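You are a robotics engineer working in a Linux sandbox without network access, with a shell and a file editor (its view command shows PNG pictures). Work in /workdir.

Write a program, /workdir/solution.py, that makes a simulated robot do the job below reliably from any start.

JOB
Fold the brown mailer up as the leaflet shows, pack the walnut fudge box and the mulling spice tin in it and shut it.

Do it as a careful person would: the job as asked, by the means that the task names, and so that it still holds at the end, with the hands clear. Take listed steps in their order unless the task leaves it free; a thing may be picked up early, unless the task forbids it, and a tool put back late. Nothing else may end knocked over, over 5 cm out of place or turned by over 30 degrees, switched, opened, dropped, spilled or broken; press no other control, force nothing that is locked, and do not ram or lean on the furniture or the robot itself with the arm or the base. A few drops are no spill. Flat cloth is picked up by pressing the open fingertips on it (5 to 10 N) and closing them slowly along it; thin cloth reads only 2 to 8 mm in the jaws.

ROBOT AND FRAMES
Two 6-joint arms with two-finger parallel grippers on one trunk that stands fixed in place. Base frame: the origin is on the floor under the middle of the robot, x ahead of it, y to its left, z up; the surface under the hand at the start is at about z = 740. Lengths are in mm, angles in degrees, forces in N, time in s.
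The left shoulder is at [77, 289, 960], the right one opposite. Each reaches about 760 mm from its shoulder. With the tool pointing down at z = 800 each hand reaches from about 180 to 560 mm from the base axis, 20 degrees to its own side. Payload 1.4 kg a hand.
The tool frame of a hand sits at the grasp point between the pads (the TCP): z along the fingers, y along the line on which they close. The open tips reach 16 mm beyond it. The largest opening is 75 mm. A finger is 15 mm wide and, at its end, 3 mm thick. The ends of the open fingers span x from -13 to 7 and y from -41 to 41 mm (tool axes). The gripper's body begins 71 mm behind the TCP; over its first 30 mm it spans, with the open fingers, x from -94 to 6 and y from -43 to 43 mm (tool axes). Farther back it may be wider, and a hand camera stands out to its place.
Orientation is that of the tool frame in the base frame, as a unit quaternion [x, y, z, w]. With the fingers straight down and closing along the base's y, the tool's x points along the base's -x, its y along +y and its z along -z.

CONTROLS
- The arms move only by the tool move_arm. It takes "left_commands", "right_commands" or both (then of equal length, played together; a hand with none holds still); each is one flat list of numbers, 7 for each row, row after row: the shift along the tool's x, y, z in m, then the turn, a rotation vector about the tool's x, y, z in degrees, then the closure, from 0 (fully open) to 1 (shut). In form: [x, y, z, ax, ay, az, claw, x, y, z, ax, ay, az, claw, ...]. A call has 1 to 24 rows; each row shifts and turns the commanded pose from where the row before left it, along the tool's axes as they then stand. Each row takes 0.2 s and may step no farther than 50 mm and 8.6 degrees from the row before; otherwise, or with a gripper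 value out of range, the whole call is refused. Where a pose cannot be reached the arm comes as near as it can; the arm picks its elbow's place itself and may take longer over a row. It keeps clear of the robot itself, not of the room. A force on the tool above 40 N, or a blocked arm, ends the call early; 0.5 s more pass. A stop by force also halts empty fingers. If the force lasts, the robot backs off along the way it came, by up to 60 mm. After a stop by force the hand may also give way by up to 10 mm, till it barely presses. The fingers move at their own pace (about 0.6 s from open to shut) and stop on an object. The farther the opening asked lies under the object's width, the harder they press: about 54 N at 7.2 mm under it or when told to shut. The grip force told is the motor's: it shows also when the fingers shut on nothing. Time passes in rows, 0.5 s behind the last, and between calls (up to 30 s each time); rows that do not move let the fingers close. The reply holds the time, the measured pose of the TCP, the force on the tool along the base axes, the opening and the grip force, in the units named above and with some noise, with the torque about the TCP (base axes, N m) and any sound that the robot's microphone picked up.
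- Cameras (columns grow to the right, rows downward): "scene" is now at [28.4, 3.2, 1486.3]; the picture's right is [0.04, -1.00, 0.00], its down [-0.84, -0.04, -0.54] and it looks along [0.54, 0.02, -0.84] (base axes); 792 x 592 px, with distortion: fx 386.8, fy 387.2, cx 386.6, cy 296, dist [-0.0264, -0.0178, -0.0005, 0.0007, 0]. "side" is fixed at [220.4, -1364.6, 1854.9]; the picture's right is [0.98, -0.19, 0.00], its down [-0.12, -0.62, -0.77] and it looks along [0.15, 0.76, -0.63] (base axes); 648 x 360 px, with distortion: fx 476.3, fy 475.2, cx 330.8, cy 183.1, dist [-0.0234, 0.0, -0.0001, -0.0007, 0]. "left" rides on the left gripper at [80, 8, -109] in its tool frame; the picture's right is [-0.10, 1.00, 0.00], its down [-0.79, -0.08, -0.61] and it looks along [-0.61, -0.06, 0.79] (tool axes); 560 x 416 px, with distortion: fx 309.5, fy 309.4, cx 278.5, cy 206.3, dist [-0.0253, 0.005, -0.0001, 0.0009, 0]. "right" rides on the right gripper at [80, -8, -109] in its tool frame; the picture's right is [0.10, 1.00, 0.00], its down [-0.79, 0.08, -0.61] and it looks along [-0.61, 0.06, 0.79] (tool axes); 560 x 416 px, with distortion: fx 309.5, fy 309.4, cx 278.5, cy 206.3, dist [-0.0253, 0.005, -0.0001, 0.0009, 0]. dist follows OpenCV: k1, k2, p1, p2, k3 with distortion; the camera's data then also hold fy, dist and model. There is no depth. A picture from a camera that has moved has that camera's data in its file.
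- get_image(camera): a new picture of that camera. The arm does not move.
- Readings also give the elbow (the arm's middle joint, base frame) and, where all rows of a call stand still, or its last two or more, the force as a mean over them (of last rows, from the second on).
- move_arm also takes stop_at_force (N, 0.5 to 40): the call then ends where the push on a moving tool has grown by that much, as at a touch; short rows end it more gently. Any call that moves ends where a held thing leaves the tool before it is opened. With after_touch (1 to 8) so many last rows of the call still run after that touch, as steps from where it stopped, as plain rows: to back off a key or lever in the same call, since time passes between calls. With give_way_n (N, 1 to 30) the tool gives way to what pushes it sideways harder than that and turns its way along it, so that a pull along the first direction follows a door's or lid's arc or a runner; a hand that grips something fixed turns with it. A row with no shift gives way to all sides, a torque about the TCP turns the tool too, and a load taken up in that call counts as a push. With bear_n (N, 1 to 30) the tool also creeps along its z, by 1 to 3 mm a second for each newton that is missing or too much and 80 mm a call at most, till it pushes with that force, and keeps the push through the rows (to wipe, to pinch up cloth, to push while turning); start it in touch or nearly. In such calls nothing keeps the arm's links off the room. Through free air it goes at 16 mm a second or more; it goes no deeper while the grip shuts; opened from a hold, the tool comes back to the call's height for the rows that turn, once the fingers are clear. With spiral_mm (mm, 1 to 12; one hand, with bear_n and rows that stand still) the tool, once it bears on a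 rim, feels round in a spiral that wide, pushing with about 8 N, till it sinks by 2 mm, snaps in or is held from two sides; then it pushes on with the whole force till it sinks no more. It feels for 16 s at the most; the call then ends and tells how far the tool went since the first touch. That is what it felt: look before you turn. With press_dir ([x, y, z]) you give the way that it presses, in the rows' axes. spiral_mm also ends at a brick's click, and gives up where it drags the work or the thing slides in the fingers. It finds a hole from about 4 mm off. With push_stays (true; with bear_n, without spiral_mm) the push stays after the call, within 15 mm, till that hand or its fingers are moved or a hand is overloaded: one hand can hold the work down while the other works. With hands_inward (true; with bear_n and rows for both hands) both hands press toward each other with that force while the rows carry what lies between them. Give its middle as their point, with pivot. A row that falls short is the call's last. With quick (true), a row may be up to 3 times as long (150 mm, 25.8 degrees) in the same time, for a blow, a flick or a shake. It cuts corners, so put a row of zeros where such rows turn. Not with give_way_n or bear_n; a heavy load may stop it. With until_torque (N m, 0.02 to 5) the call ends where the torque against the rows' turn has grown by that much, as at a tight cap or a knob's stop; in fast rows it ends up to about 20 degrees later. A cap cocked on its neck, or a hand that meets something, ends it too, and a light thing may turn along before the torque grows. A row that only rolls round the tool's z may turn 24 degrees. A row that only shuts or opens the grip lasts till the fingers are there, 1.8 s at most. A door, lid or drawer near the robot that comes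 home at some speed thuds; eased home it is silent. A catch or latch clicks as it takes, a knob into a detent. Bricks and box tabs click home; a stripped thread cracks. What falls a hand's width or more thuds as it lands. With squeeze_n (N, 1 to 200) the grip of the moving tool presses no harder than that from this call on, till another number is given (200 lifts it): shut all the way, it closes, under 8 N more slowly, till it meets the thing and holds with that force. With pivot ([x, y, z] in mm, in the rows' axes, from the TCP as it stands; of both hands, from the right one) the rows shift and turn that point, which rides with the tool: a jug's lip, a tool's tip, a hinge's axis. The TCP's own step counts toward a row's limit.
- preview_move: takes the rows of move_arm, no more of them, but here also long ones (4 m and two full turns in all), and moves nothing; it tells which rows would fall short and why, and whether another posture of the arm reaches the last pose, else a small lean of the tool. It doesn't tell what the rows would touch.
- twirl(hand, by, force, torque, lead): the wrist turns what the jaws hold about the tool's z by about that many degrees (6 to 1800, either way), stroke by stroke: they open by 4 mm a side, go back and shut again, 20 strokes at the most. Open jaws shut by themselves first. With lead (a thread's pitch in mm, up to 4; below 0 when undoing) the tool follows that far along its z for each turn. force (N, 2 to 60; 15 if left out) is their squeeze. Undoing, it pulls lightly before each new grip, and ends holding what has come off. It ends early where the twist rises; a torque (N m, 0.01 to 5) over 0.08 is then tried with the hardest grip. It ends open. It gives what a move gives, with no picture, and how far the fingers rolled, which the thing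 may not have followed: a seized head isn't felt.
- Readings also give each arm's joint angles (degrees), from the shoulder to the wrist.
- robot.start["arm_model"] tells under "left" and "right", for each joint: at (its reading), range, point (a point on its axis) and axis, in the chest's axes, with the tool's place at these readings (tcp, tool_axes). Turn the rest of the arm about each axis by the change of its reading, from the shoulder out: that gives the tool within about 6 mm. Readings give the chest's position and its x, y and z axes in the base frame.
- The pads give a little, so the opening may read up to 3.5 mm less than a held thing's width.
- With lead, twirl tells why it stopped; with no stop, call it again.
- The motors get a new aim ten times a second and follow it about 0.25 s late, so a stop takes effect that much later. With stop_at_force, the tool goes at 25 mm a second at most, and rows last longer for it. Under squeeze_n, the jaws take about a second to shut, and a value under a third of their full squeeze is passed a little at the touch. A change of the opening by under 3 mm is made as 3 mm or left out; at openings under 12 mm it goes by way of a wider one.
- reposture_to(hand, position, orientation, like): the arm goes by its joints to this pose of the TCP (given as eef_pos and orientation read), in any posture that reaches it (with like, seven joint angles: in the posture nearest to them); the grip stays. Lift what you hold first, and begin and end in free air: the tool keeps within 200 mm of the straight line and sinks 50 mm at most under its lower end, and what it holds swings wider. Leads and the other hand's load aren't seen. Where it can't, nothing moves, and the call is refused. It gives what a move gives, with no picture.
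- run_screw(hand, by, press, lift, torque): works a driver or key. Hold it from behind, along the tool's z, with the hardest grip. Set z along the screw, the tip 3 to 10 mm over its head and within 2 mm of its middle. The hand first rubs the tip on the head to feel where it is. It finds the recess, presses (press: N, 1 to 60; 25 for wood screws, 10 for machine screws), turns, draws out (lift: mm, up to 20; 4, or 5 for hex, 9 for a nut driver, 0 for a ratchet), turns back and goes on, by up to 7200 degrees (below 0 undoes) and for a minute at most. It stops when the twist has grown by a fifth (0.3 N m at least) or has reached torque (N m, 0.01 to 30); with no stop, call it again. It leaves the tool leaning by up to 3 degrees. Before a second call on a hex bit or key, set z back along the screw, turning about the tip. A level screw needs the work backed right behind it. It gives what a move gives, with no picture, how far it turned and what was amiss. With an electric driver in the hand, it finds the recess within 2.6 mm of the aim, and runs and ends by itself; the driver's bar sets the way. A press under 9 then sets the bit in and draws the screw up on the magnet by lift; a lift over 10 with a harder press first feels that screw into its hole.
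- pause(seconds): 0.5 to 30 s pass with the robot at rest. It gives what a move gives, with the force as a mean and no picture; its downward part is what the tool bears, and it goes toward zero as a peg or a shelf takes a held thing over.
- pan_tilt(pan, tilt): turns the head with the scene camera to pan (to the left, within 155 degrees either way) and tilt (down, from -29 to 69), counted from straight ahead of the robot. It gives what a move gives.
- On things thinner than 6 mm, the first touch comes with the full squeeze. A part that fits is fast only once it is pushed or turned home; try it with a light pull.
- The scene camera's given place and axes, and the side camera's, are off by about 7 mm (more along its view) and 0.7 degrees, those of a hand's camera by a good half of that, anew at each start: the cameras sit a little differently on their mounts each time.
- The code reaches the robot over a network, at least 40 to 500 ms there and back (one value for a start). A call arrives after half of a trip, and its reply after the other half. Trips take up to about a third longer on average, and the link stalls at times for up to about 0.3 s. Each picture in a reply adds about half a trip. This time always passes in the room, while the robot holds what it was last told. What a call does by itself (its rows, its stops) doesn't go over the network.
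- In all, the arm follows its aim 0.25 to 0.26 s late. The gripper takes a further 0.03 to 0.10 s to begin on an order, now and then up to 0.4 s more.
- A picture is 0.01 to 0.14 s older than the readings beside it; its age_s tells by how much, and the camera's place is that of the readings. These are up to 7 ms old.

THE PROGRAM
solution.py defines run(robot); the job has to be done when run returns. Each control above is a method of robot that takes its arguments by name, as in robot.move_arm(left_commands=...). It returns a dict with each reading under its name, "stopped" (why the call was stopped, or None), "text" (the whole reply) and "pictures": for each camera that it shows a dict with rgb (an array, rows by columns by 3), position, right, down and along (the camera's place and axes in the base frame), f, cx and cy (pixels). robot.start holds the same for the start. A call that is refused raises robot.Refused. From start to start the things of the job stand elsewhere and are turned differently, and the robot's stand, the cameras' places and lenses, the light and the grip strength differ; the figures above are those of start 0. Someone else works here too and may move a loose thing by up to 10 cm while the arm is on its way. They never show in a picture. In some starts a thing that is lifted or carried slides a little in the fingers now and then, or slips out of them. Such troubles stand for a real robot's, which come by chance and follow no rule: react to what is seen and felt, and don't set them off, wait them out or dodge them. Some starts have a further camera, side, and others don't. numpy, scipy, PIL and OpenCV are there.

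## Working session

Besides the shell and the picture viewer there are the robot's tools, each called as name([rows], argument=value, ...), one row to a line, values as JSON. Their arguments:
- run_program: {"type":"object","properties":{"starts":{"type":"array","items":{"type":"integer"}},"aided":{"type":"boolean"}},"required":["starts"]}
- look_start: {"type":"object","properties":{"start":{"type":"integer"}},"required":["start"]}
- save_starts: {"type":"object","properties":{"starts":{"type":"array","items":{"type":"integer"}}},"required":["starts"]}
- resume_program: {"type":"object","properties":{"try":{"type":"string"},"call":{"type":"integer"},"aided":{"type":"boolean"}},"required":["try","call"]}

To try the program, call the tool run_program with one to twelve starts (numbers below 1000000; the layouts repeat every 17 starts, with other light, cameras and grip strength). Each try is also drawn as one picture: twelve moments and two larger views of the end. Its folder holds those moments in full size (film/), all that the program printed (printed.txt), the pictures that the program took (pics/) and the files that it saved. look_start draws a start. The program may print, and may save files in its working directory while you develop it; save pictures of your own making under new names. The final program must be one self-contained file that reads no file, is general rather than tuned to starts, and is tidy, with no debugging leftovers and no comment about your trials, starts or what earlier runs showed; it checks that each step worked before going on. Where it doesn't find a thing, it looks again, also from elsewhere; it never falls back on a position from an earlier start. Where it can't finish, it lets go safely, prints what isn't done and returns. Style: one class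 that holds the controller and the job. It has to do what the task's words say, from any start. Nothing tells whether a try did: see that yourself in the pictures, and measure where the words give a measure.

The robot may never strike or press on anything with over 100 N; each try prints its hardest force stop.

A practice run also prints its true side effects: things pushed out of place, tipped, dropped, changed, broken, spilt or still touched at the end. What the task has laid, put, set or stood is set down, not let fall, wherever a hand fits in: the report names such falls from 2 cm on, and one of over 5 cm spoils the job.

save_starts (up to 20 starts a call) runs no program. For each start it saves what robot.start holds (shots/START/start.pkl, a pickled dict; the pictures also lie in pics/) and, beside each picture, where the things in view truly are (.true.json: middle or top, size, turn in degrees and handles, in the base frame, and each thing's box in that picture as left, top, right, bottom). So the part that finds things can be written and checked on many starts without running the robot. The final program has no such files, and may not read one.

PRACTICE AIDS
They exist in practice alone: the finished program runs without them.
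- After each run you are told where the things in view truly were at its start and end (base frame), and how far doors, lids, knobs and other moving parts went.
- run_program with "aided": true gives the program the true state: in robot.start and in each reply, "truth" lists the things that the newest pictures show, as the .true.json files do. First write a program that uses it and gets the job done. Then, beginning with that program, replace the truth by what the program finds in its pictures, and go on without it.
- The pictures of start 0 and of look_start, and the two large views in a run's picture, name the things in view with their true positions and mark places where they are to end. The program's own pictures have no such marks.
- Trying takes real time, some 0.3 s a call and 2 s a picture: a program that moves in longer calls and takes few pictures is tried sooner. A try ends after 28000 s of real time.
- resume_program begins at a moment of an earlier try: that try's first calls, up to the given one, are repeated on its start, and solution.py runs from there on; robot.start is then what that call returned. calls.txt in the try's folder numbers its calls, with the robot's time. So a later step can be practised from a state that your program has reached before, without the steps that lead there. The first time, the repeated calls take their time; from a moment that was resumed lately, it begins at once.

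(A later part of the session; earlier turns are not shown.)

run_program(starts=[143,144,145,146,147,148,149,150,151,152,153,154])

```text
start 143: the program ran to its end; ended at 957 s after 520 calls; force stops 0; side effects: none; picture: runs/100_start143/film.png
truly, at the start (base frame, mm): brown mailer middle [393.0, 77.0, 741.0], turned -70.0 degrees; walnut fudge box middle [396.0, 364.0, 750.0], turned -81.0 degrees; brown mailer inside top [397.0, 78.0, 743.0], turned -70.0 degrees; mulling spice tin middle [414.0, -250.0, 749.0], turned -60.0 degrees; brown mailer right front ear middle [351.0, -68.0, 741.0], turned to -0.0 degrees (shut 90.0, open 0.0); brown mailer front wall middle [308.0, 46.0, 741.0], turned to 0.0 degrees (shut 90.0, open 0.0); brown mailer left front ear middle [267.0, 160.0, 741.0], turned to -0.0 degrees (shut 90.0, open 0.0); brown mailer left outer wall middle [348.0, 199.0, 741.0], turned to -0.0 degrees (shut 90.0, open 0.0); brown mailer left wall top middle [336.0, 231.0, 741.0], turned to 0.0 degrees (shut 90.0, open 0.0); brown mailer left inner wall middle [324.0, 264.0, 741.0], turned to 0.0 degrees (shut 90.0, open 0.0); brown mailer right outer wall middle [438.0, -45.0, 741.0], turned to -0.0 degrees (shut 90.0, open 0.0); brown mailer right wall top middle [450.0, -78.0, 741.0], turned to 0.0 degrees (shut 90.0, open 0.0); brown mailer right inner wall middle [462.0, -110.0, 741.0], turned to 0.0 degrees (shut 90.0, open 0.0); brown mailer left back ear middle [435.0, 221.0, 741.0], turned to 0.0 degrees (shut 90.0, open 0.0); brown mailer back wall middle [478.0, 108.0, 741.0], turned to -0.0 degrees (shut 90.0, open 0.0); brown mailer right back ear middle [518.0, -6.0, 741.0], turned to 0.0 degrees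 (shut 90.0, open 0.0)
truly, at the end (base frame, mm): brown mailer middle [406.0, -4.0, 741.0], turned -90.0 degrees; walnut fudge box middle [416.0, -3.0, 753.0], turned -90.0 degrees; brown mailer inside top [410.0, -4.0, 743.0], turned -90.0 degrees; mulling spice tin middle [416.0, -3.0, 772.0], turned 90.0 degrees; teal t-shirt middle [606.0, -529.0, 774.0], its own corners (two of the hem, then the upper outer ends) [[606.0, -598.0, 742.0], [607.0, -541.0, 741.0], [700.0, -501.0, 741.0], [525.0, -588.0, 745.0]], the middle of its top edge [612.0, -438.0, 741.0], 21% lying open; brown mailer right wall top middle [407.0, -99.0, 804.0], turned to 92.2 degrees (shut 90.0, open 0.0); brown mailer right front ear middle [374.0, -99.0, 772.0], turned to 89.5 degrees (shut 90.0, open 0.0); brown mailer left wall top middle [406.0, 91.0, 804.0], turned to 92.9 degrees (shut 90.0, open 0.0); brown mailer right outer wall middle [407.0, -102.0, 773.0], turned to 89.6 degrees (shut 90.0, open 0.0); brown mailer left front ear middle [372.0, 91.0, 772.0], turned to 89.5 degrees (shut 90.0, open 0.0); brown mailer right inner wall middle [407.0, -95.0, 773.0], turned to 87.1 degrees (shut 90.0, open 0.0); brown mailer left outer wall middle [406.0, 95.0, 773.0], turned to 89.6 degrees (shut 90.0, open 0.0); brown mailer right lid wing middle [407.0, -89.0, 779.0], turned to 95.2 degrees (shut 90.0, open 0.0); brown mailer left inner wall middle [406.0, 88.0, 773.0], turned to 86.5 degrees (shut 90.0, open 0.0); brown mailer right back ear middle [439.0, -99.0, 771.0], turned to 89.5 degrees (shut 90.0, open 0.0); brown mailer left lid wing middle [406.0, 81.0, 779.0], turned to 95.2 degrees (shut 90.0, open 0.0)
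truly, parts that move: brown mailer right front ear turns from 90 (shut) to 0 (open) degrees: -0 at the start, -7 to 158.7 on the way, 89.5 at the end; brown mailer front wall turns from 90 (shut) to 0 (open) degrees: 0 at the start, 0 to 139.7 on the way, 89.2 at the end; brown mailer left front ear turns from 90 (shut) to 0 (open) degrees: -0 at the start, -10.3 to 156.2 on the way, 89.5 at the end; brown mailer left outer wall turns from 90 (shut) to 0 (open) degrees: -0 at the start, -0.2 to 90.4 on the way, 89.6 at the end; brown mailer left wall top turns from 90 (shut) to 0 (open) degrees: 0 at the start, 0 to 99.2 on the way, 92.9 at the end; brown mailer left inner wall turns from 90 (shut) to 0 (open) degrees: 0 at the start, 0 to 110.6 on the way, 86.5 at the end; brown mailer right outer wall turns from 90 (shut) to 0 (open) degrees: -0 at the start, -2.1 to 90.5 on the way, 89.6 at the end; brown mailer right wall top turns from 90 (shut) to 0 (open) degrees: 0 at the start, 0 to 93.4 on the way, 92.2 at the end
The mailer is folded, packed and shut.

start 144: the program ran to its end; ended at 1044 s after 533 calls; force stops 0; side effects: none; picture: runs/100_start144/film.png
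truly, at the start (base frame, mm): brown mailer middle [320.0, 95.0, 741.0], turned -61.0 degrees; walnut fudge box middle [373.0, 409.0, 750.0], turned -83.0 degrees; brown mailer inside top [324.0, 97.0, 743.0], turned -61.0 degrees; mulling spice tin middle [393.0, -192.0, 749.0], turned -68.0 degrees; brown mailer right front ear middle [302.0, -55.0, 741.0], turned to -0.0 degrees (shut 90.0, open 0.0); brown mailer front wall middle [242.0, 51.0, 741.0], turned to 0.0 degrees (shut 90.0, open 0.0); brown mailer left back ear middle [339.0, 244.0, 741.0], turned to 0.0 degrees (shut 90.0, open 0.0); brown mailer right outer wall middle [384.0, -19.0, 741.0], turned to -0.0 degrees (shut 90.0, open 0.0); brown mailer left lid wing middle [424.0, 279.0, 741.0], turned to 0.0 degrees (shut 90.0, open 0.0); brown mailer right wall top middle [401.0, -49.0, 741.0], turned to 0.0 degrees (shut 90.0, open 0.0); brown mailer right inner wall middle [418.0, -79.0, 741.0], turned to 0.0 degrees (shut 90.0, open 0.0); brown mailer left outer wall middle [257.0, 208.0, 741.0], turned to -0.0 degrees (shut 90.0, open 0.0); brown mailer left wall top middle [240.0, 239.0, 741.0], turned to 0.0 degrees (shut 90.0, open 0.0); brown mailer left inner wall middle [223.0, 268.0, 741.0], turned to 0.0 degrees (shut 90.0, open 0.0); brown mailer back wall middle [399.0, 139.0, 741.0], turned to -0.0 degrees (shut 90.0, open 0.0); brown mailer lid middle [477.0, 182.0, 741.0], turned to -0.0 degrees (shut 90.0, open 0.0)
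truly, at the end (base frame, mm): brown mailer middle [394.0, -9.0, 741.0], turned -91.0 degrees; walnut fudge box middle [405.0, -9.0, 753.0], turned -92.0 degrees; brown mailer inside top [398.0, -9.0, 743.0], turned -91.0 degrees; mulling spice tin middle [404.0, -10.0, 772.0], turned 89.0 degrees; teal t-shirt middle [556.0, -479.0, 774.0], its own corners (two of the hem, then the upper outer ends) [[556.0, -548.0, 742.0], [557.0, -491.0, 741.0], [650.0, -451.0, 741.0], [475.0, -538.0, 745.0]], the middle of its top edge [562.0, -388.0, 741.0], 21% lying open; brown mailer left wall top middle [395.0, 86.0, 805.0], turned to 89.6 degrees (shut 90.0, open 0.0); brown mailer right wall top middle [393.0, -105.0, 804.0], turned to 93.4 degrees (shut 90.0, open 0.0); brown mailer right front ear middle [360.0, -104.0, 772.0], turned to 89.5 degrees (shut 90.0, open 0.0); brown mailer left front ear middle [362.0, 86.0, 772.0], turned to 89.5 degrees (shut 90.0, open 0.0); brown mailer left outer wall middle [395.0, 89.0, 773.0], turned to 89.6 degrees (shut 90.0, open 0.0); brown mailer right outer wall middle [393.0, -108.0, 773.0], turned to 89.6 degrees (shut 90.0, open 0.0); brown mailer left inner wall middle [395.0, 82.0, 774.0], turned to 89.7 degrees (shut 90.0, open 0.0); brown mailer right inner wall middle [393.0, -101.0, 773.0], turned to 85.9 degrees (shut 90.0, open 0.0); brown mailer left lid wing middle [395.0, 76.0, 779.0], turned to 94.4 degrees (shut 90.0, open 0.0); brown mailer right lid wing middle [393.0, -94.0, 779.0], turned to 95.1 degrees (shut 90.0, open 0.0); brown mailer left back ear middle [427.0, 85.0, 771.0], turned to 89.5 degrees (shut 90.0, open 0.0)
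truly, parts that move: brown mailer right front ear turns from 90 (shut) to 0 (open) degrees: -0 at the start, -8.5 to 161 on the way, 89.5 at the end; brown mailer front wall turns from 90 (shut) to 0 (open) degrees: 0 at the start, 0 to 140.4 on the way, 89.2 at the end; brown mailer left back ear turns from 90 (shut) to 0 (open) degrees: 0 at the start, -0.1 to 150.7 on the way, 89.5 at the end; brown mailer right outer wall turns from 90 (shut) to 0 (open) degrees: -0 at the start, -0.5 to 90.5 on the way, 89.6 at the end; brown mailer left lid wing turns from 90 (shut) to 0 (open) degrees: 0 at the start, -16.1 to 159.5 on the way, 94.4 at the end; brown mailer right wall top turns from 90 (shut) to 0 (open) degrees: 0 at the start, 0 to 94.7 on the way, 93.4 at the end; brown mailer right inner wall turns from 90 (shut) to 0 (open) degrees: 0 at the start, 0 to 110.1 on the way, 85.9 at the end; brown mailer left outer wall turns from 90 (shut) to 0 (open) degrees: -0 at the start, -4.6 to 90.4 on the way, 89.6 at the end
The mailer is folded, packed and shut.

start 145: the program ran to its end; ended at 1121 s after 516 calls; force stops 0; side effects: none; picture: runs/100_start145/film.png
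truly, at the start (base frame, mm): brown mailer middle [405.0, -68.0, 741.0], turned -94.0 degrees; walnut fudge box middle [436.0, 265.0, 750.0], turned -119.0 degrees; brown mailer inside top [409.0, -68.0, 743.0], turned -94.0 degrees; mulling spice tin middle [462.0, -382.0, 749.0], turned -77.0 degrees; brown mailer right front ear middle [307.0, -183.0, 741.0], turned to -0.0 degrees (shut 90.0, open 0.0); brown mailer right wall top middle [393.0, -233.0, 741.0], turned to 0.0 degrees (shut 90.0, open 0.0); brown mailer right inner wall middle [391.0, -267.0, 741.0], turned to 0.0 degrees (shut 90.0, open 0.0); brown mailer right outer wall middle [396.0, -198.0, 741.0], turned to -0.0 degrees (shut 90.0, open 0.0); brown mailer right back ear middle [485.0, -195.0, 741.0], turned to 0.0 degrees (shut 90.0, open 0.0); brown mailer front wall middle [315.0, -62.0, 741.0], turned to 0.0 degrees (shut 90.0, open 0.0); brown mailer back wall middle [495.0, -74.0, 741.0], turned to -0.0 degrees (shut 90.0, open 0.0); brown mailer right lid wing middle [577.0, -191.0, 741.0], turned to 0.0 degrees (shut 90.0, open 0.0); brown mailer left front ear middle [324.0, 59.0, 741.0], turned to -0.0 degrees (shut 90.0, open 0.0); brown mailer left inner wall middle [418.0, 130.0, 741.0], turned to 0.0 degrees (shut 90.0, open 0.0); brown mailer lid middle [584.0, -81.0, 741.0], turned to -0.0 degrees (shut 90.0, open 0.0); brown mailer left outer wall middle [414.0, 61.0, 741.0], turned to -0.0 degrees (shut 90.0, open 0.0)
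truly, at the end (base frame, mm): brown mailer middle [399.0, 0.0, 741.0], turned -90.0 degrees; walnut fudge box middle [409.0, 1.0, 753.0], turned 91.0 degrees; mulling spice tin middle [408.0, 2.0, 772.0], turned 89.0 degrees; brown mailer right wall top middle [398.0, -95.0, 805.0], turned to 89.0 degrees (shut 90.0, open 0.0); brown mailer right front ear middle [365.0, -95.0, 772.0], turned to 89.5 degrees (shut 90.0, open 0.0); brown mailer left wall top middle [399.0, 96.0, 804.0], turned to 92.8 degrees (shut 90.0, open 0.0); brown mailer left front ear middle [366.0, 96.0, 772.0], turned to 89.5 degrees (shut 90.0, open 0.0); brown mailer right outer wall middle [398.0, -98.0, 773.0], turned to 89.6 degrees (shut 90.0, open 0.0); brown mailer left outer wall middle [399.0, 99.0, 773.0], turned to 89.6 degrees (shut 90.0, open 0.0); brown mailer right inner wall middle [398.0, -91.0, 774.0], turned to 90.3 degrees (shut 90.0, open 0.0); brown mailer right lid wing middle [399.0, -85.0, 779.0], turned to 95.2 degrees (shut 90.0, open 0.0); brown mailer left inner wall middle [399.0, 92.0, 773.0], turned to 86.6 degrees (shut 90.0, open 0.0); brown mailer left lid wing middle [399.0, 84.0, 779.0], turned to 97.5 degrees (shut 90.0, open 0.0); brown mailer right back ear middle [430.0, -95.0, 771.0], turned to 89.5 degrees (shut 90.0, open 0.0); brown mailer left back ear middle [431.0, 95.0, 771.0], turned to 89.5 degrees (shut 90.0, open 0.0)
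truly, parts that move: brown mailer right front ear turns from 90 (shut) to 0 (open) degrees: -0 at the start, -8.9 to 159.4 on the way, 89.5 at the end; brown mailer right wall top turns from 90 (shut) to 0 (open) degrees: 0 at the start, 0 to 89.9 on the way, 89 at the end; brown mailer right inner wall turns from 90 (shut) to 0 (open) degrees: 0 at the start, 0 to 111 on the way, 90.3 at the end; brown mailer right outer wall turns from 90 (shut) to 0 (open) degrees: -0 at the start, -1.4 to 90.6 on the way, 89.6 at the end; brown mailer right back ear turns from 90 (shut) to 0 (open) degrees: 0 at the start, -0.1 to 155.1 on the way, 89.5 at the end; brown mailer front wall turns from 90 (shut) to 0 (open) degrees: 0 at the start, 0 to 140.6 on the way, 89.2 at the end; brown mailer back wall turns from 90 (shut) to 0 (open) degrees: -0 at the start, -0 to 131.2 on the way, 91.2 at the end; brown mailer right lid wing turns from 90 (shut) to 0 (open) degrees: 0 at the start, -20.1 to 160.6 on the way, 95.2 at the end
The mailer is folded, packed and shut.

start 146: the program ran to its end; ended at 1063 s after 554 calls; force stops 0; side effects: none; picture: runs/100_start146/film.png
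truly, at the start (base frame, mm): brown mailer middle [329.0, 90.0, 741.0], turned -58.0 degrees; walnut fudge box middle [350.0, 386.0, 750.0], turned -90.0 degrees; brown mailer inside top [332.0, 92.0, 743.0], turned -58.0 degrees; mulling spice tin middle [342.0, -267.0, 749.0], turned -98.0 degrees; brown mailer right front ear middle [317.0, -60.0, 741.0], turned to -0.0 degrees (shut 90.0, open 0.0); brown mailer right outer wall middle [397.0, -21.0, 741.0], turned to -0.0 degrees (shut 90.0, open 0.0); brown mailer right wall top middle [416.0, -50.0, 741.0], turned to 0.0 degrees (shut 90.0, open 0.0); brown mailer right inner wall middle [434.0, -79.0, 741.0], turned to 0.0 degrees (shut 90.0, open 0.0); brown mailer front wall middle [252.0, 42.0, 741.0], turned to 0.0 degrees (shut 90.0, open 0.0); brown mailer left back ear middle [340.0, 240.0, 741.0], turned to 0.0 degrees (shut 90.0, open 0.0); brown mailer left outer wall middle [260.0, 200.0, 741.0], turned to -0.0 degrees (shut 90.0, open 0.0); brown mailer left wall top middle [242.0, 230.0, 741.0], turned to 0.0 degrees (shut 90.0, open 0.0); brown mailer right back ear middle [468.0, 34.0, 741.0], turned to 0.0 degrees (shut 90.0, open 0.0); brown mailer left inner wall middle [224.0, 259.0, 741.0], turned to 0.0 degrees (shut 90.0, open 0.0); brown mailer left lid wing middle [423.0, 278.0, 741.0], turned to 0.0 degrees (shut 90.0, open 0.0); brown mailer back wall middle [406.0, 138.0, 741.0], turned to -0.0 degrees (shut 90.0, open 0.0)
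truly, at the end (base frame, mm): brown mailer middle [405.0, -1.0, 741.0], turned -90.0 degrees; walnut fudge box middle [416.0, 0.0, 753.0], turned -92.0 degrees; brown mailer inside top [409.0, -1.0, 743.0], turned -90.0 degrees; mulling spice tin middle [415.0, -4.0, 772.0], turned 89.0 degrees; teal t-shirt middle [557.0, -529.0, 774.0], its own corners (two of the hem, then the upper outer ends) [[557.0, -598.0, 742.0], [557.0, -541.0, 741.0], [651.0, -500.0, 741.0], [475.0, -588.0, 745.0]], the middle of its top edge [562.0, -438.0, 741.0], 21% lying open; brown mailer left wall top middle [406.0, 94.0, 805.0], turned to 88.6 degrees (shut 90.0, open 0.0); brown mailer right wall top middle [404.0, -96.0, 804.0], turned to 92.7 degrees (shut 90.0, open 0.0); brown mailer left front ear middle [373.0, 95.0, 772.0], turned to 89.5 degrees (shut 90.0, open 0.0); brown mailer right front ear middle [371.0, -96.0, 772.0], turned to 89.5 degrees (shut 90.0, open 0.0); brown mailer left outer wall middle [406.0, 98.0, 773.0], turned to 89.6 degrees (shut 90.0, open 0.0); brown mailer right outer wall middle [404.0, -99.0, 773.0], turned to 89.6 degrees (shut 90.0, open 0.0); brown mailer left inner wall middle [406.0, 91.0, 774.0], turned to 90.8 degrees (shut 90.0, open 0.0); brown mailer right inner wall middle [404.0, -92.0, 773.0], turned to 86.6 degrees (shut 90.0, open 0.0); brown mailer left lid wing middle [407.0, 85.0, 779.0], turned to 93.3 degrees (shut 90.0, open 0.0); brown mailer right lid wing middle [405.0, -86.0, 779.0], turned to 95.2 degrees (shut 90.0, open 0.0); brown mailer left back ear middle [438.0, 94.0, 771.0], turned to 89.5 degrees (shut 90.0, open 0.0)
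truly, parts that move: brown mailer right front ear turns from 90 (shut) to 0 (open) degrees: -0 at the start, -8.8 to 160.4 on the way, 89.5 at the end; brown mailer right outer wall turns from 90 (shut) to 0 (open) degrees: -0 at the start, -0.1 to 90.4 on the way, 89.6 at the end; brown mailer right wall top turns from 90 (shut) to 0 (open) degrees: 0 at the start, 0 to 94.1 on the way, 92.7 at the end; brown mailer right inner wall turns from 90 (shut) to 0 (open) degrees: 0 at the start, 0 to 110 on the way, 86.6 at the end; brown mailer front wall turns from 90 (shut) to 0 (open) degrees: 0 at the start, 0 to 140.5 on the way, 89.4 at the end; brown mailer left back ear turns from 90 (shut) to 0 (open) degrees: 0 at the start, -0.1 to 152.2 on the way, 89.5 at the end; brown mailer left outer wall turns from 90 (shut) to 0 (open) degrees: -0 at the start, -9.2 to 90.4 on the way, 89.6 at the end; brown mailer left wall top turns from 90 (shut) to 0 (open) degrees: 0 at the start, 0 to 99.2 on the way, 88.6 at the end
The mailer is folded, packed and shut.

start 147: the program ran to its end; ended at 1106 s after 542 calls; force stops 0; side effects: none; picture: runs/100_start147/film.png
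truly, at the start (base frame, mm): brown mailer middle [319.0, 28.0, 741.0], turned -129.0 degrees; walnut fudge box middle [363.0, 383.0, 750.0], turned -102.0 degrees; brown mailer inside top [322.0, 26.0, 743.0], turned -129.0 degrees; mulling spice tin middle [357.0, -271.0, 749.0], turned -78.0 degrees; brown mailer right outer wall middle [237.0, -73.0, 741.0], turned to -0.0 degrees (shut 90.0, open 0.0); brown mailer right wall top middle [215.0, -100.0, 741.0], turned to 0.0 degrees (shut 90.0, open 0.0); brown mailer right back ear middle [312.0, -122.0, 741.0], turned to 0.0 degrees (shut 90.0, open 0.0); brown mailer right inner wall middle [194.0, -127.0, 741.0], turned to 0.0 degrees (shut 90.0, open 0.0); brown mailer right front ear middle [174.0, -10.0, 741.0], turned to -0.0 degrees (shut 90.0, open 0.0); brown mailer back wall middle [390.0, -29.0, 741.0], turned to -0.0 degrees (shut 90.0, open 0.0); brown mailer front wall middle [249.0, 85.0, 741.0], turned to 0.0 degrees (shut 90.0, open 0.0); brown mailer left front ear middle [326.0, 178.0, 741.0], turned to -0.0 degrees (shut 90.0, open 0.0); brown mailer right lid wing middle [390.0, -171.0, 741.0], turned to 0.0 degrees (shut 90.0, open 0.0); brown mailer lid middle [459.0, -85.0, 741.0], turned to -0.0 degrees (shut 90.0, open 0.0); brown mailer left outer wall middle [401.0, 129.0, 741.0], turned to -0.0 degrees (shut 90.0, open 0.0); brown mailer left wall top middle [423.0, 156.0, 741.0], turned to 0.0 degrees (shut 90.0, open 0.0)
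truly, at the end (base frame, mm): brown mailer middle [401.0, 2.0, 741.0], turned -90.0 degrees; walnut fudge box middle [412.0, 5.0, 753.0], turned 89.0 degrees; brown mailer inside top [405.0, 2.0, 743.0], turned -90.0 degrees; teal t-shirt middle [556.0, -529.0, 774.0], its own corners (two of the hem, then the upper outer ends) [[556.0, -598.0, 742.0], [557.0, -541.0, 741.0], [650.0, -501.0, 741.0], [475.0, -588.0, 745.0]], the middle of its top edge [562.0, -438.0, 741.0], 21% lying open; brown mailer right wall top middle [400.0, -93.0, 804.0], turned to 92.9 degrees (shut 90.0, open 0.0); brown mailer right front ear middle [367.0, -93.0, 772.0], turned to 89.5 degrees (shut 90.0, open 0.0); brown mailer right outer wall middle [400.0, -96.0, 773.0], turned to 89.6 degrees (shut 90.0, open 0.0); brown mailer left wall top middle [401.0, 98.0, 804.0], turned to 92.9 degrees (shut 90.0, open 0.0); brown mailer left front ear middle [368.0, 98.0, 772.0], turned to 89.5 degrees (shut 90.0, open 0.0); brown mailer right inner wall middle [400.0, -89.0, 773.0], turned to 86.5 degrees (shut 90.0, open 0.0); brown mailer right lid wing middle [401.0, -83.0, 779.0], turned to 94.6 degrees (shut 90.0, open 0.0); brown mailer left outer wall middle [401.0, 101.0, 773.0], turned to 89.6 degrees (shut 90.0, open 0.0); brown mailer left inner wall middle [401.0, 94.0, 773.0], turned to 86.5 degrees (shut 90.0, open 0.0); brown mailer left lid wing middle [401.0, 87.0, 779.0], turned to 95.8 degrees (shut 90.0, open 0.0); brown mailer left back ear middle [433.0, 97.0, 771.0], turned to 89.5 degrees (shut 90.0, open 0.0)
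truly, parts that move: brown mailer right outer wall turns from 90 (shut) to 0 (open) degrees: -0 at the start, -0 to 90.4 on the way, 89.6 at the end; brown mailer right wall top turns from 90 (shut) to 0 (open) degrees: 0 at the start, 0 to 94 on the way, 92.9 at the end; brown mailer right back ear turns from 90 (shut) to 0 (open) degrees: 0 at the start, -0.3 to 155.4 on the way, 89.5 at the end; brown mailer right inner wall turns from 90 (shut) to 0 (open) degrees: 0 at the start, 0 to 111 on the way, 86.5 at the end; brown mailer right front ear turns from 90 (shut) to 0 (open) degrees: -0 at the start, -9.6 to 161.7 on the way, 89.5 at the end; brown mailer back wall turns from 90 (shut) to 0 (open) degrees: -0 at the start, -0 to 131.7 on the way, 91.2 at the end; brown mailer front wall turns from 90 (shut) to 0 (open) degrees: 0 at the start, 0 to 140.9 on the way, 89.2 at the end; brown mailer left front ear turns from 90 (shut) to 0 (open) degrees: -0 at the start, -13 to 159.7 on the way, 89.5 at the end
The mailer is folded, packed and shut.

start 148: the program ran to its end; ended at 952 s after 515 calls; force stops 0; side effects: none; picture: runs/100_start148/film.png
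truly, at the start (base frame, mm): brown mailer middle [325.0, 165.0, 741.0], turned -85.0 degrees; walnut fudge box middle [372.0, 461.0, 750.0], turned -97.0 degrees; brown mailer inside top [329.0, 165.0, 743.0], turned -85.0 degrees; mulling spice tin middle [345.0, -169.0, 749.0], turned -117.0 degrees; brown mailer right front ear middle [247.0, 36.0, 741.0], turned to -0.0 degrees (shut 90.0, open 0.0); brown mailer right outer wall middle [336.0, 35.0, 741.0], turned to -0.0 degrees (shut 90.0, open 0.0); brown mailer right wall top middle [339.0, 0.0, 741.0], turned to 0.0 degrees (shut 90.0, open 0.0); brown mailer right inner wall middle [342.0, -34.0, 741.0], turned to 0.0 degrees (shut 90.0, open 0.0); brown mailer front wall middle [235.0, 157.0, 741.0], turned to 0.0 degrees (shut 90.0, open 0.0); brown mailer right back ear middle [424.0, 52.0, 741.0], turned to 0.0 degrees (shut 90.0, open 0.0); brown mailer left front ear middle [225.0, 278.0, 741.0], turned to -0.0 degrees (shut 90.0, open 0.0); brown mailer left outer wall middle [314.0, 294.0, 741.0], turned to -0.0 degrees (shut 90.0, open 0.0); brown mailer left wall top middle [311.0, 329.0, 741.0], turned to 0.0 degrees (shut 90.0, open 0.0); brown mailer left inner wall middle [308.0, 363.0, 741.0], turned to 0.0 degrees (shut 90.0, open 0.0); brown mailer back wall middle [415.0, 173.0, 741.0], turned to -0.0 degrees (shut 90.0, open 0.0); brown mailer left back ear middle [403.0, 293.0, 741.0], turned to 0.0 degrees (shut 90.0, open 0.0)
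truly, at the end (base frame, mm): brown mailer middle [396.0, -2.0, 741.0], turned -90.0 degrees; walnut fudge box middle [406.0, -1.0, 753.0], turned 90.0 degrees; brown mailer inside top [400.0, -2.0, 743.0], turned -90.0 degrees; mulling spice tin middle [407.0, -4.0, 772.0], turned -91.0 degrees; teal t-shirt middle [557.0, -429.0, 774.0], its own corners (two of the hem, then the upper outer ends) [[557.0, -498.0, 742.0], [557.0, -441.0, 741.0], [651.0, -400.0, 741.0], [475.0, -488.0, 745.0]], the middle of its top edge [562.0, -338.0, 741.0], 21% lying open; brown mailer right wall top middle [397.0, -97.0, 804.0], turned to 93.7 degrees (shut 90.0, open 0.0); brown mailer right front ear middle [363.0, -97.0, 772.0], turned to 89.5 degrees (shut 90.0, open 0.0); brown mailer left wall top middle [396.0, 93.0, 805.0], turned to 88.2 degrees (shut 90.0, open 0.0); brown mailer right outer wall middle [397.0, -101.0, 773.0], turned to 89.6 degrees (shut 90.0, open 0.0); brown mailer left front ear middle [363.0, 93.0, 772.0], turned to 89.5 degrees (shut 90.0, open 0.0); brown mailer right inner wall middle [397.0, -94.0, 773.0], turned to 85.7 degrees (shut 90.0, open 0.0); brown mailer right lid wing middle [397.0, -88.0, 779.0], turned to 94.2 degrees (shut 90.0, open 0.0); brown mailer left outer wall middle [396.0, 96.0, 773.0], turned to 89.6 degrees (shut 90.0, open 0.0); brown mailer left inner wall middle [396.0, 89.0, 774.0], turned to 91.1 degrees (shut 90.0, open 0.0); brown mailer right back ear middle [429.0, -97.0, 771.0], turned to 89.5 degrees (shut 90.0, open 0.0); brown mailer left lid wing middle [397.0, 84.0, 779.0], turned to 91.7 degrees (shut 90.0, open 0.0)
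truly, parts that move: brown mailer right front ear turns from 90 (shut) to 0 (open) degrees: -0 at the start, -10.8 to 157.4 on the way, 89.5 at the end; brown mailer right outer wall turns from 90 (shut) to 0 (open) degrees: -0 at the start, -1.1 to 90.5 on the way, 89.6 at the end; brown mailer right wall top turns from 90 (shut) to 0 (open) degrees: 0 at the start, 0 to 94.8 on the way, 93.7 at the end; brown mailer right inner wall turns from 90 (shut) to 0 (open) degrees: 0 at the start, 0 to 116.2 on the way, 85.7 at the end; brown mailer front wall turns from 90 (shut) to 0 (open) degrees: 0 at the start, 0 to 141.5 on the way, 89.2 at the end; brown mailer right back ear turns from 90 (shut) to 0 (open) degrees: 0 at the start, -1.5 to 156.7 on the way, 89.5 at the end; brown mailer left front ear turns from 90 (shut) to 0 (open) degrees: -0 at the start, -14.2 to 158.6 on the way, 89.5 at the end; brown mailer left outer wall turns from 90 (shut) to 0 (open) degrees: -0 at the start, -6.4 to 90.4 on the way, 89.6 at the end
The mailer is folded, packed and shut.

start 149: the program ran to its end; ended at 1193 s after 557 calls; force stops 1, the hardest at 54 N; side effects: none; picture: runs/100_start149/film.png
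truly, at the start (base frame, mm): brown mailer middle [303.0, -9.0, 741.0], turned -91.0 degrees; walnut fudge box middle [345.0, 327.0, 750.0], turned -78.0 degrees; brown mailer inside top [307.0, -9.0, 743.0], turned -91.0 degrees; mulling spice tin middle [355.0, -322.0, 749.0], turned -82.0 degrees; brown mailer left wall top middle [305.0, 156.0, 741.0], turned to 0.0 degrees (shut 90.0, open 0.0); brown mailer left back ear middle [394.0, 111.0, 741.0], turned to 0.0 degrees (shut 90.0, open 0.0); brown mailer left inner wall middle [306.0, 190.0, 741.0], turned to 0.0 degrees (shut 90.0, open 0.0); brown mailer left outer wall middle [305.0, 121.0, 741.0], turned to -0.0 degrees (shut 90.0, open 0.0); brown mailer left lid wing middle [485.0, 99.0, 741.0], turned to 0.0 degrees (shut 90.0, open 0.0); brown mailer left front ear middle [216.0, 114.0, 741.0], turned to -0.0 degrees (shut 90.0, open 0.0); brown mailer back wall middle [393.0, -10.0, 741.0], turned to -0.0 degrees (shut 90.0, open 0.0); brown mailer lid middle [482.0, -12.0, 741.0], turned to -0.0 degrees (shut 90.0, open 0.0); brown mailer front wall middle [212.0, -7.0, 741.0], turned to 0.0 degrees (shut 90.0, open 0.0); brown mailer tuck flap middle [567.0, -13.0, 741.0], turned to -0.0 degrees (shut 90.0, open 0.0); brown mailer right back ear middle [390.0, -131.0, 741.0], turned to 0.0 degrees (shut 90.0, open 0.0); brown mailer right outer wall middle [301.0, -139.0, 741.0], turned to -0.0 degrees (shut 90.0, open 0.0)
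truly, at the end (base frame, mm): brown mailer middle [402.0, -1.0, 741.0], turned -90.0 degrees; walnut fudge box middle [413.0, 1.0, 753.0], turned -91.0 degrees; brown mailer inside top [406.0, -1.0, 743.0], turned -90.0 degrees; mulling spice tin middle [413.0, -4.0, 772.0], turned 91.0 degrees; teal t-shirt middle [556.0, -579.0, 774.0], its own corners (two of the hem, then the upper outer ends) [[556.0, -648.0, 742.0], [557.0, -591.0, 741.0], [650.0, -551.0, 741.0], [475.0, -638.0, 745.0]], the middle of its top edge [562.0, -488.0, 741.0], 21% lying open; brown mailer right wall top middle [402.0, -96.0, 805.0], turned to 89.4 degrees (shut 90.0, open 0.0); brown mailer left wall top middle [401.0, 95.0, 804.0], turned to 92.8 degrees (shut 90.0, open 0.0); brown mailer right front ear middle [369.0, -96.0, 772.0], turned to 89.5 degrees (shut 90.0, open 0.0); brown mailer left front ear middle [368.0, 94.0, 772.0], turned to 89.5 degrees (shut 90.0, open 0.0); brown mailer right outer wall middle [402.0, -99.0, 773.0], turned to 89.6 degrees (shut 90.0, open 0.0); brown mailer left outer wall middle [401.0, 98.0, 773.0], turned to 89.6 degrees (shut 90.0, open 0.0); brown mailer right inner wall middle [402.0, -92.0, 774.0], turned to 90.0 degrees (shut 90.0, open 0.0); brown mailer left inner wall middle [401.0, 91.0, 773.0], turned to 86.5 degrees (shut 90.0, open 0.0); brown mailer right lid wing middle [403.0, -85.0, 779.0], turned to 95.5 degrees (shut 90.0, open 0.0); brown mailer left lid wing middle [402.0, 84.0, 779.0], turned to 95.5 degrees (shut 90.0, open 0.0); brown mailer right back ear middle [434.0, -96.0, 771.0], turned to 89.5 degrees (shut 90.0, open 0.0)
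truly, parts that move: brown mailer left wall top turns from 90 (shut) to 0 (open) degrees: 0 at the start, 0 to 99.4 on the way, 92.8 at the end; brown mailer left back ear turns from 90 (shut) to 0 (open) degrees: 0 at the start, 0 to 151.6 on the way, 89.5 at the end; brown mailer left inner wall turns from 90 (shut) to 0 (open) degrees: 0 at the start, 0 to 99.6 on the way, 86.5 at the end; brown mailer left outer wall turns from 90 (shut) to 0 (open) degrees: -0 at the start, -5.7 to 90.4 on the way, 89.6 at the end; brown mailer left lid wing turns from 90 (shut) to 0 (open) degrees: 0 at the start, -24.3 to 162.9 on the way, 95.5 at the end; brown mailer left front ear turns from 90 (shut) to 0 (open) degrees: -0 at the start, -12.2 to 158.5 on the way, 89.5 at the end; brown mailer back wall turns from 90 (shut) to 0 (open) degrees: -0 at the start, -0 to 107.3 on the way, 91.2 at the end; brown mailer lid turns from 90 (shut) to 0 (open) degrees: -0 at the start, -5.1 to 91.2 on the way, 91.1 at the end
raise the back wall: a move was cut short (stopped in row 9 (left hand): the force on the tool passed its limit at 54 N (the readings are from after the stop); the commanded pose is now the measured one)
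The mailer is folded, packed and shut.

start 150: the program ran to its end; ended at 1089 s after 516 calls; force stops 0; side effects: none; picture: runs/100_start150/film.png
truly, at the start (base frame, mm): brown mailer middle [449.0, -8.0, 741.0], turned -80.0 degrees; walnut fudge box middle [451.0, 338.0, 750.0], turned -81.0 degrees; brown mailer inside top [453.0, -7.0, 743.0], turned -80.0 degrees; mulling spice tin middle [464.0, -319.0, 749.0], turned -83.0 degrees; brown mailer left inner wall middle [416.0, 189.0, 741.0], turned to 0.0 degrees (shut 90.0, open 0.0); brown mailer left wall top middle [421.0, 155.0, 741.0], turned to 0.0 degrees (shut 90.0, open 0.0); brown mailer left front ear middle [341.0, 97.0, 741.0], turned to -0.0 degrees (shut 90.0, open 0.0); brown mailer right front ear middle [382.0, -142.0, 741.0], turned to -0.0 degrees (shut 90.0, open 0.0); brown mailer left outer wall middle [427.0, 121.0, 741.0], turned to -0.0 degrees (shut 90.0, open 0.0); brown mailer front wall middle [360.0, -23.0, 741.0], turned to 0.0 degrees (shut 90.0, open 0.0); brown mailer right outer wall middle [471.0, -136.0, 741.0], turned to -0.0 degrees (shut 90.0, open 0.0); brown mailer left back ear middle [517.0, 127.0, 741.0], turned to 0.0 degrees (shut 90.0, open 0.0); brown mailer right wall top middle [477.0, -170.0, 741.0], turned to 0.0 degrees (shut 90.0, open 0.0); brown mailer right inner wall middle [483.0, -204.0, 741.0], turned to 0.0 degrees (shut 90.0, open 0.0); brown mailer back wall middle [539.0, 8.0, 741.0], turned to -0.0 degrees (shut 90.0, open 0.0); brown mailer right back ear middle [558.0, -112.0, 741.0], turned to 0.0 degrees (shut 90.0, open 0.0)
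truly, at the end (base frame, mm): brown mailer middle [400.0, -5.0, 741.0], turned -90.0 degrees; walnut fudge box middle [412.0, -1.0, 753.0], turned -88.0 degrees; brown mailer inside top [404.0, -5.0, 743.0], turned -90.0 degrees; mulling spice tin middle [411.0, -6.0, 772.0], turned 92.0 degrees; brown mailer right wall top middle [400.0, -100.0, 804.0], turned to 93.4 degrees (shut 90.0, open 0.0); brown mailer right front ear middle [367.0, -100.0, 772.0], turned to 89.5 degrees (shut 90.0, open 0.0); brown mailer left wall top middle [401.0, 90.0, 804.0], turned to 92.8 degrees (shut 90.0, open 0.0); brown mailer right outer wall middle [400.0, -104.0, 773.0], turned to 89.6 degrees (shut 90.0, open 0.0); brown mailer left front ear middle [368.0, 90.0, 772.0], turned to 89.5 degrees (shut 90.0, open 0.0); brown mailer right inner wall middle [400.0, -96.0, 773.0], turned to 86.0 degrees (shut 90.0, open 0.0); brown mailer left outer wall middle [401.0, 93.0, 773.0], turned to 89.6 degrees (shut 90.0, open 0.0); brown mailer right lid wing middle [400.0, -91.0, 779.0], turned to 92.1 degrees (shut 90.0, open 0.0); brown mailer left inner wall middle [401.0, 86.0, 773.0], turned to 86.6 degrees (shut 90.0, open 0.0); brown mailer right back ear middle [432.0, -100.0, 771.0], turned to 89.5 degrees (shut 90.0, open 0.0); brown mailer left lid wing middle [401.0, 80.0, 779.0], turned to 95.4 degrees (shut 90.0, open 0.0); brown mailer left back ear middle [433.0, 90.0, 771.0], turned to 89.5 degrees (shut 90.0, open 0.0)
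truly, parts that move: brown mailer left inner wall turns from 90 (shut) to 0 (open) degrees: 0 at the start, 0 to 109.1 on the way, 86.6 at the end; brown mailer left wall top turns from 90 (shut) to 0 (open) degrees: 0 at the start, 0 to 99 on the way, 92.8 at the end; brown mailer left front ear turns from 90 (shut) to 0 (open) degrees: -0 at the start, -11.6 to 156.2 on the way, 89.5 at the end; brown mailer right front ear turns from 90 (shut) to 0 (open) degrees: -0 at the start, -9.4 to 162.8 on the way, 89.5 at the end; brown mailer left outer wall turns from 90 (shut) to 0 (open) degrees: -0 at the start, -0 to 90.4 on the way, 89.6 at the end; brown mailer front wall turns from 90 (shut) to 0 (open) degrees: 0 at the start, 0 to 140.8 on the way, 89.2 at the end; brown mailer right outer wall turns from 90 (shut) to 0 (open) degrees: -0 at the start, -0.3 to 90.6 on the way, 89.6 at the end; brown mailer left back ear turns from 90 (shut) to 0 (open) degrees: 0 at the start, -1.1 to 154.7 on the way, 89.5 at the end
The mailer is folded, packed and shut.

start 151: the program ran to its end; ended at 1211 s after 589 calls; force stops 0; side effects: none; picture: runs/100_start151/film.png
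truly, at the start (base frame, mm): brown mailer middle [282.0, -49.0, 741.0], turned -109.0 degrees; walnut fudge box middle [312.0, 255.0, 750.0], turned -90.0 degrees; brown mailer inside top [285.0, -51.0, 743.0], turned -109.0 degrees; mulling spice tin middle [316.0, -357.0, 749.0], turned -82.0 degrees; brown mailer left outer wall middle [324.0, 73.0, 741.0], turned to -0.0 degrees (shut 90.0, open 0.0); brown mailer right back ear middle [326.0, -193.0, 741.0], turned to 0.0 degrees (shut 90.0, open 0.0); brown mailer left wall top middle [336.0, 106.0, 741.0], turned to 0.0 degrees (shut 90.0, open 0.0); brown mailer left inner wall middle [347.0, 139.0, 741.0], turned to 0.0 degrees (shut 90.0, open 0.0); brown mailer right lid wing middle [415.0, -213.0, 741.0], turned to 0.0 degrees (shut 90.0, open 0.0); brown mailer left back ear middle [406.0, 36.0, 741.0], turned to 0.0 degrees (shut 90.0, open 0.0); brown mailer left front ear middle [237.0, 94.0, 741.0], turned to -0.0 degrees (shut 90.0, open 0.0); brown mailer right outer wall middle [239.0, -172.0, 741.0], turned to -0.0 degrees (shut 90.0, open 0.0); brown mailer right wall top middle [227.0, -205.0, 741.0], turned to 0.0 degrees (shut 90.0, open 0.0); brown mailer right inner wall middle [216.0, -237.0, 741.0], turned to 0.0 degrees (shut 90.0, open 0.0); brown mailer back wall middle [367.0, -79.0, 741.0], turned to -0.0 degrees (shut 90.0, open 0.0); brown mailer lid middle [451.0, -109.0, 741.0], turned to -0.0 degrees (shut 90.0, open 0.0)
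truly, at the end (base frame, mm): brown mailer middle [402.0, -5.0, 741.0], turned -90.0 degrees; walnut fudge box middle [413.0, 0.0, 753.0], turned -91.0 degrees; brown mailer inside top [406.0, -5.0, 743.0], turned -90.0 degrees; mulling spice tin middle [413.0, -9.0, 772.0], turned 90.0 degrees; teal t-shirt middle [506.0, -629.0, 774.0], its own corners (two of the hem, then the upper outer ends) [[506.0, -698.0, 742.0], [507.0, -641.0, 741.0], [600.0, -601.0, 741.0], [425.0, -688.0, 745.0]], the middle of its top edge [512.0, -538.0, 741.0], 21% lying open; brown mailer right wall top middle [401.0, -101.0, 805.0], turned to 84.5 degrees (shut 90.0, open 0.0); brown mailer left wall top middle [402.0, 90.0, 804.0], turned to 92.8 degrees (shut 90.0, open 0.0); brown mailer left front ear middle [369.0, 90.0, 772.0], turned to 89.5 degrees (shut 90.0, open 0.0); brown mailer right outer wall middle [401.0, -104.0, 773.0], turned to 89.6 degrees (shut 90.0, open 0.0); brown mailer left outer wall middle [402.0, 93.0, 773.0], turned to 89.6 degrees (shut 90.0, open 0.0); brown mailer right inner wall middle [401.0, -97.0, 774.0], turned to 94.8 degrees (shut 90.0, open 0.0); brown mailer left inner wall middle [402.0, 86.0, 773.0], turned to 86.6 degrees (shut 90.0, open 0.0); brown mailer right lid wing middle [402.0, -91.0, 779.0], turned to 92.7 degrees (shut 90.0, open 0.0); brown mailer left lid wing middle [403.0, 80.0, 779.0], turned to 94.9 degrees (shut 90.0, open 0.0); brown mailer right back ear middle [433.0, -101.0, 771.0], turned to 89.5 degrees (shut 90.0, open 0.0); brown mailer left back ear middle [434.0, 89.0, 771.0], turned to 89.5 degrees (shut 90.0, open 0.0)
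truly, parts that move: brown mailer left outer wall turns from 90 (shut) to 0 (open) degrees: -0 at the start, -2.4 to 90.4 on the way, 89.6 at the end; brown mailer right back ear turns from 90 (shut) to 0 (open) degrees: 0 at the start, -0.2 to 153.4 on the way, 89.5 at the end; brown mailer left wall top turns from 90 (shut) to 0 (open) degrees: 0 at the start, 0 to 99.1 on the way, 92.8 at the end; brown mailer left inner wall turns from 90 (shut) to 0 (open) degrees: 0 at the start, 0 to 111.1 on the way, 86.6 at the end; brown mailer right lid wing turns from 90 (shut) to 0 (open) degrees: 0 at the start, -21.2 to 156.3 on the way, 92.7 at the end; brown mailer left back ear turns from 90 (shut) to 0 (open) degrees: 0 at the start, -0.2 to 156.2 on the way, 89.5 at the end; brown mailer left front ear turns from 90 (shut) to 0 (open) degrees: -0 at the start, -13.2 to 159.2 on the way, 89.5 at the end; brown mailer right outer wall turns from 90 (shut) to 0 (open) degrees: -0 at the start, -0.5 to 90.5 on the way, 89.6 at the end
clear the way: the walnut fudge box is not where it was
clear the way: the walnut fudge box is not in the jaws
The mailer is folded, packed and shut.

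start 152: the program ran to its end; ended at 975 s after 519 calls; force stops 0; side effects: none; picture: runs/100_start152/film.png
truly, at the start (base frame, mm): brown mailer middle [333.0, 18.0, 741.0], turned -67.0 degrees; walnut fudge box middle [362.0, 380.0, 750.0], turned -79.0 degrees; brown mailer inside top [337.0, 20.0, 743.0], turned -67.0 degrees; mulling spice tin middle [371.0, -276.0, 749.0], turned -96.0 degrees; brown mailer right front ear middle [298.0, -128.0, 741.0], turned to -0.0 degrees (shut 90.0, open 0.0); brown mailer left back ear middle [369.0, 165.0, 741.0], turned to 0.0 degrees (shut 90.0, open 0.0); brown mailer right outer wall middle [384.0, -101.0, 741.0], turned to -0.0 degrees (shut 90.0, open 0.0); brown mailer right wall top middle [397.0, -134.0, 741.0], turned to 0.0 degrees (shut 90.0, open 0.0); brown mailer left wall top middle [270.0, 170.0, 741.0], turned to 0.0 degrees (shut 90.0, open 0.0); brown mailer left outer wall middle [283.0, 138.0, 741.0], turned to -0.0 degrees (shut 90.0, open 0.0); brown mailer left inner wall middle [256.0, 202.0, 741.0], turned to 0.0 degrees (shut 90.0, open 0.0); brown mailer right inner wall middle [411.0, -165.0, 741.0], turned to 0.0 degrees (shut 90.0, open 0.0); brown mailer left lid wing middle [457.0, 190.0, 741.0], turned to 0.0 degrees (shut 90.0, open 0.0); brown mailer front wall middle [250.0, -17.0, 741.0], turned to 0.0 degrees (shut 90.0, open 0.0); brown mailer right back ear middle [463.0, -59.0, 741.0], turned to 0.0 degrees (shut 90.0, open 0.0); brown mailer back wall middle [417.0, 54.0, 741.0], turned to -0.0 degrees (shut 90.0, open 0.0)
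truly, at the end (base frame, mm): brown mailer middle [404.0, -5.0, 741.0], turned -90.0 degrees; walnut fudge box middle [415.0, -5.0, 753.0], turned -91.0 degrees; brown mailer inside top [408.0, -5.0, 743.0], turned -90.0 degrees; mulling spice tin middle [415.0, -6.0, 772.0], turned -91.0 degrees; teal t-shirt middle [556.0, -529.0, 774.0], its own corners (two of the hem, then the upper outer ends) [[556.0, -598.0, 742.0], [557.0, -541.0, 741.0], [650.0, -501.0, 741.0], [475.0, -588.0, 745.0]], the middle of its top edge [562.0, -438.0, 741.0], 21% lying open; brown mailer right wall top middle [404.0, -101.0, 804.0], turned to 93.7 degrees (shut 90.0, open 0.0); brown mailer left wall top middle [404.0, 90.0, 804.0], turned to 92.9 degrees (shut 90.0, open 0.0); brown mailer right front ear middle [371.0, -101.0, 772.0], turned to 89.5 degrees (shut 90.0, open 0.0); brown mailer left front ear middle [371.0, 90.0, 772.0], turned to 89.5 degrees (shut 90.0, open 0.0); brown mailer right outer wall middle [404.0, -104.0, 773.0], turned to 89.6 degrees (shut 90.0, open 0.0); brown mailer left outer wall middle [404.0, 93.0, 773.0], turned to 89.6 degrees (shut 90.0, open 0.0); brown mailer right inner wall middle [404.0, -97.0, 773.0], turned to 85.6 degrees (shut 90.0, open 0.0); brown mailer left inner wall middle [404.0, 86.0, 773.0], turned to 86.5 degrees (shut 90.0, open 0.0); brown mailer right lid wing middle [405.0, -91.0, 779.0], turned to 93.7 degrees (shut 90.0, open 0.0); brown mailer left lid wing middle [405.0, 79.0, 779.0], turned to 95.4 degrees (shut 90.0, open 0.0); brown mailer right back ear middle [436.0, -100.0, 771.0], turned to 89.5 degrees (shut 90.0, open 0.0)
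truly, parts that move: brown mailer right front ear turns from 90 (shut) to 0 (open) degrees: -0 at the start, -8.6 to 160.7 on the way, 89.5 at the end; brown mailer left back ear turns from 90 (shut) to 0 (open) degrees: 0 at the start, -0.9 to 153.1 on the way, 89.5 at the end; brown mailer right outer wall turns from 90 (shut) to 0 (open) degrees: -0 at the start, -3.5 to 90.6 on the way, 89.6 at the end; brown mailer right wall top turns from 90 (shut) to 0 (open) degrees: 0 at the start, 0 to 94.8 on the way, 93.7 at the end; brown mailer left wall top turns from 90 (shut) to 0 (open) degrees: 0 at the start, 0 to 99.3 on the way, 92.9 at the end; brown mailer left outer wall turns from 90 (shut) to 0 (open) degrees: -0 at the start, -2.1 to 90.4 on the way, 89.6 at the end; brown mailer left inner wall turns from 90 (shut) to 0 (open) degrees: 0 at the start, 0 to 109.8 on the way, 86.5 at the end; brown mailer right inner wall turns from 90 (shut) to 0 (open) degrees: 0 at the start, 0 to 110.7 on the way, 85.6 at the end
The mailer is folded, packed and shut.

start 153: the program ran to its end; ended at 957 s after 517 calls; force stops 0; side effects: none; picture: runs/100_start153/film.png
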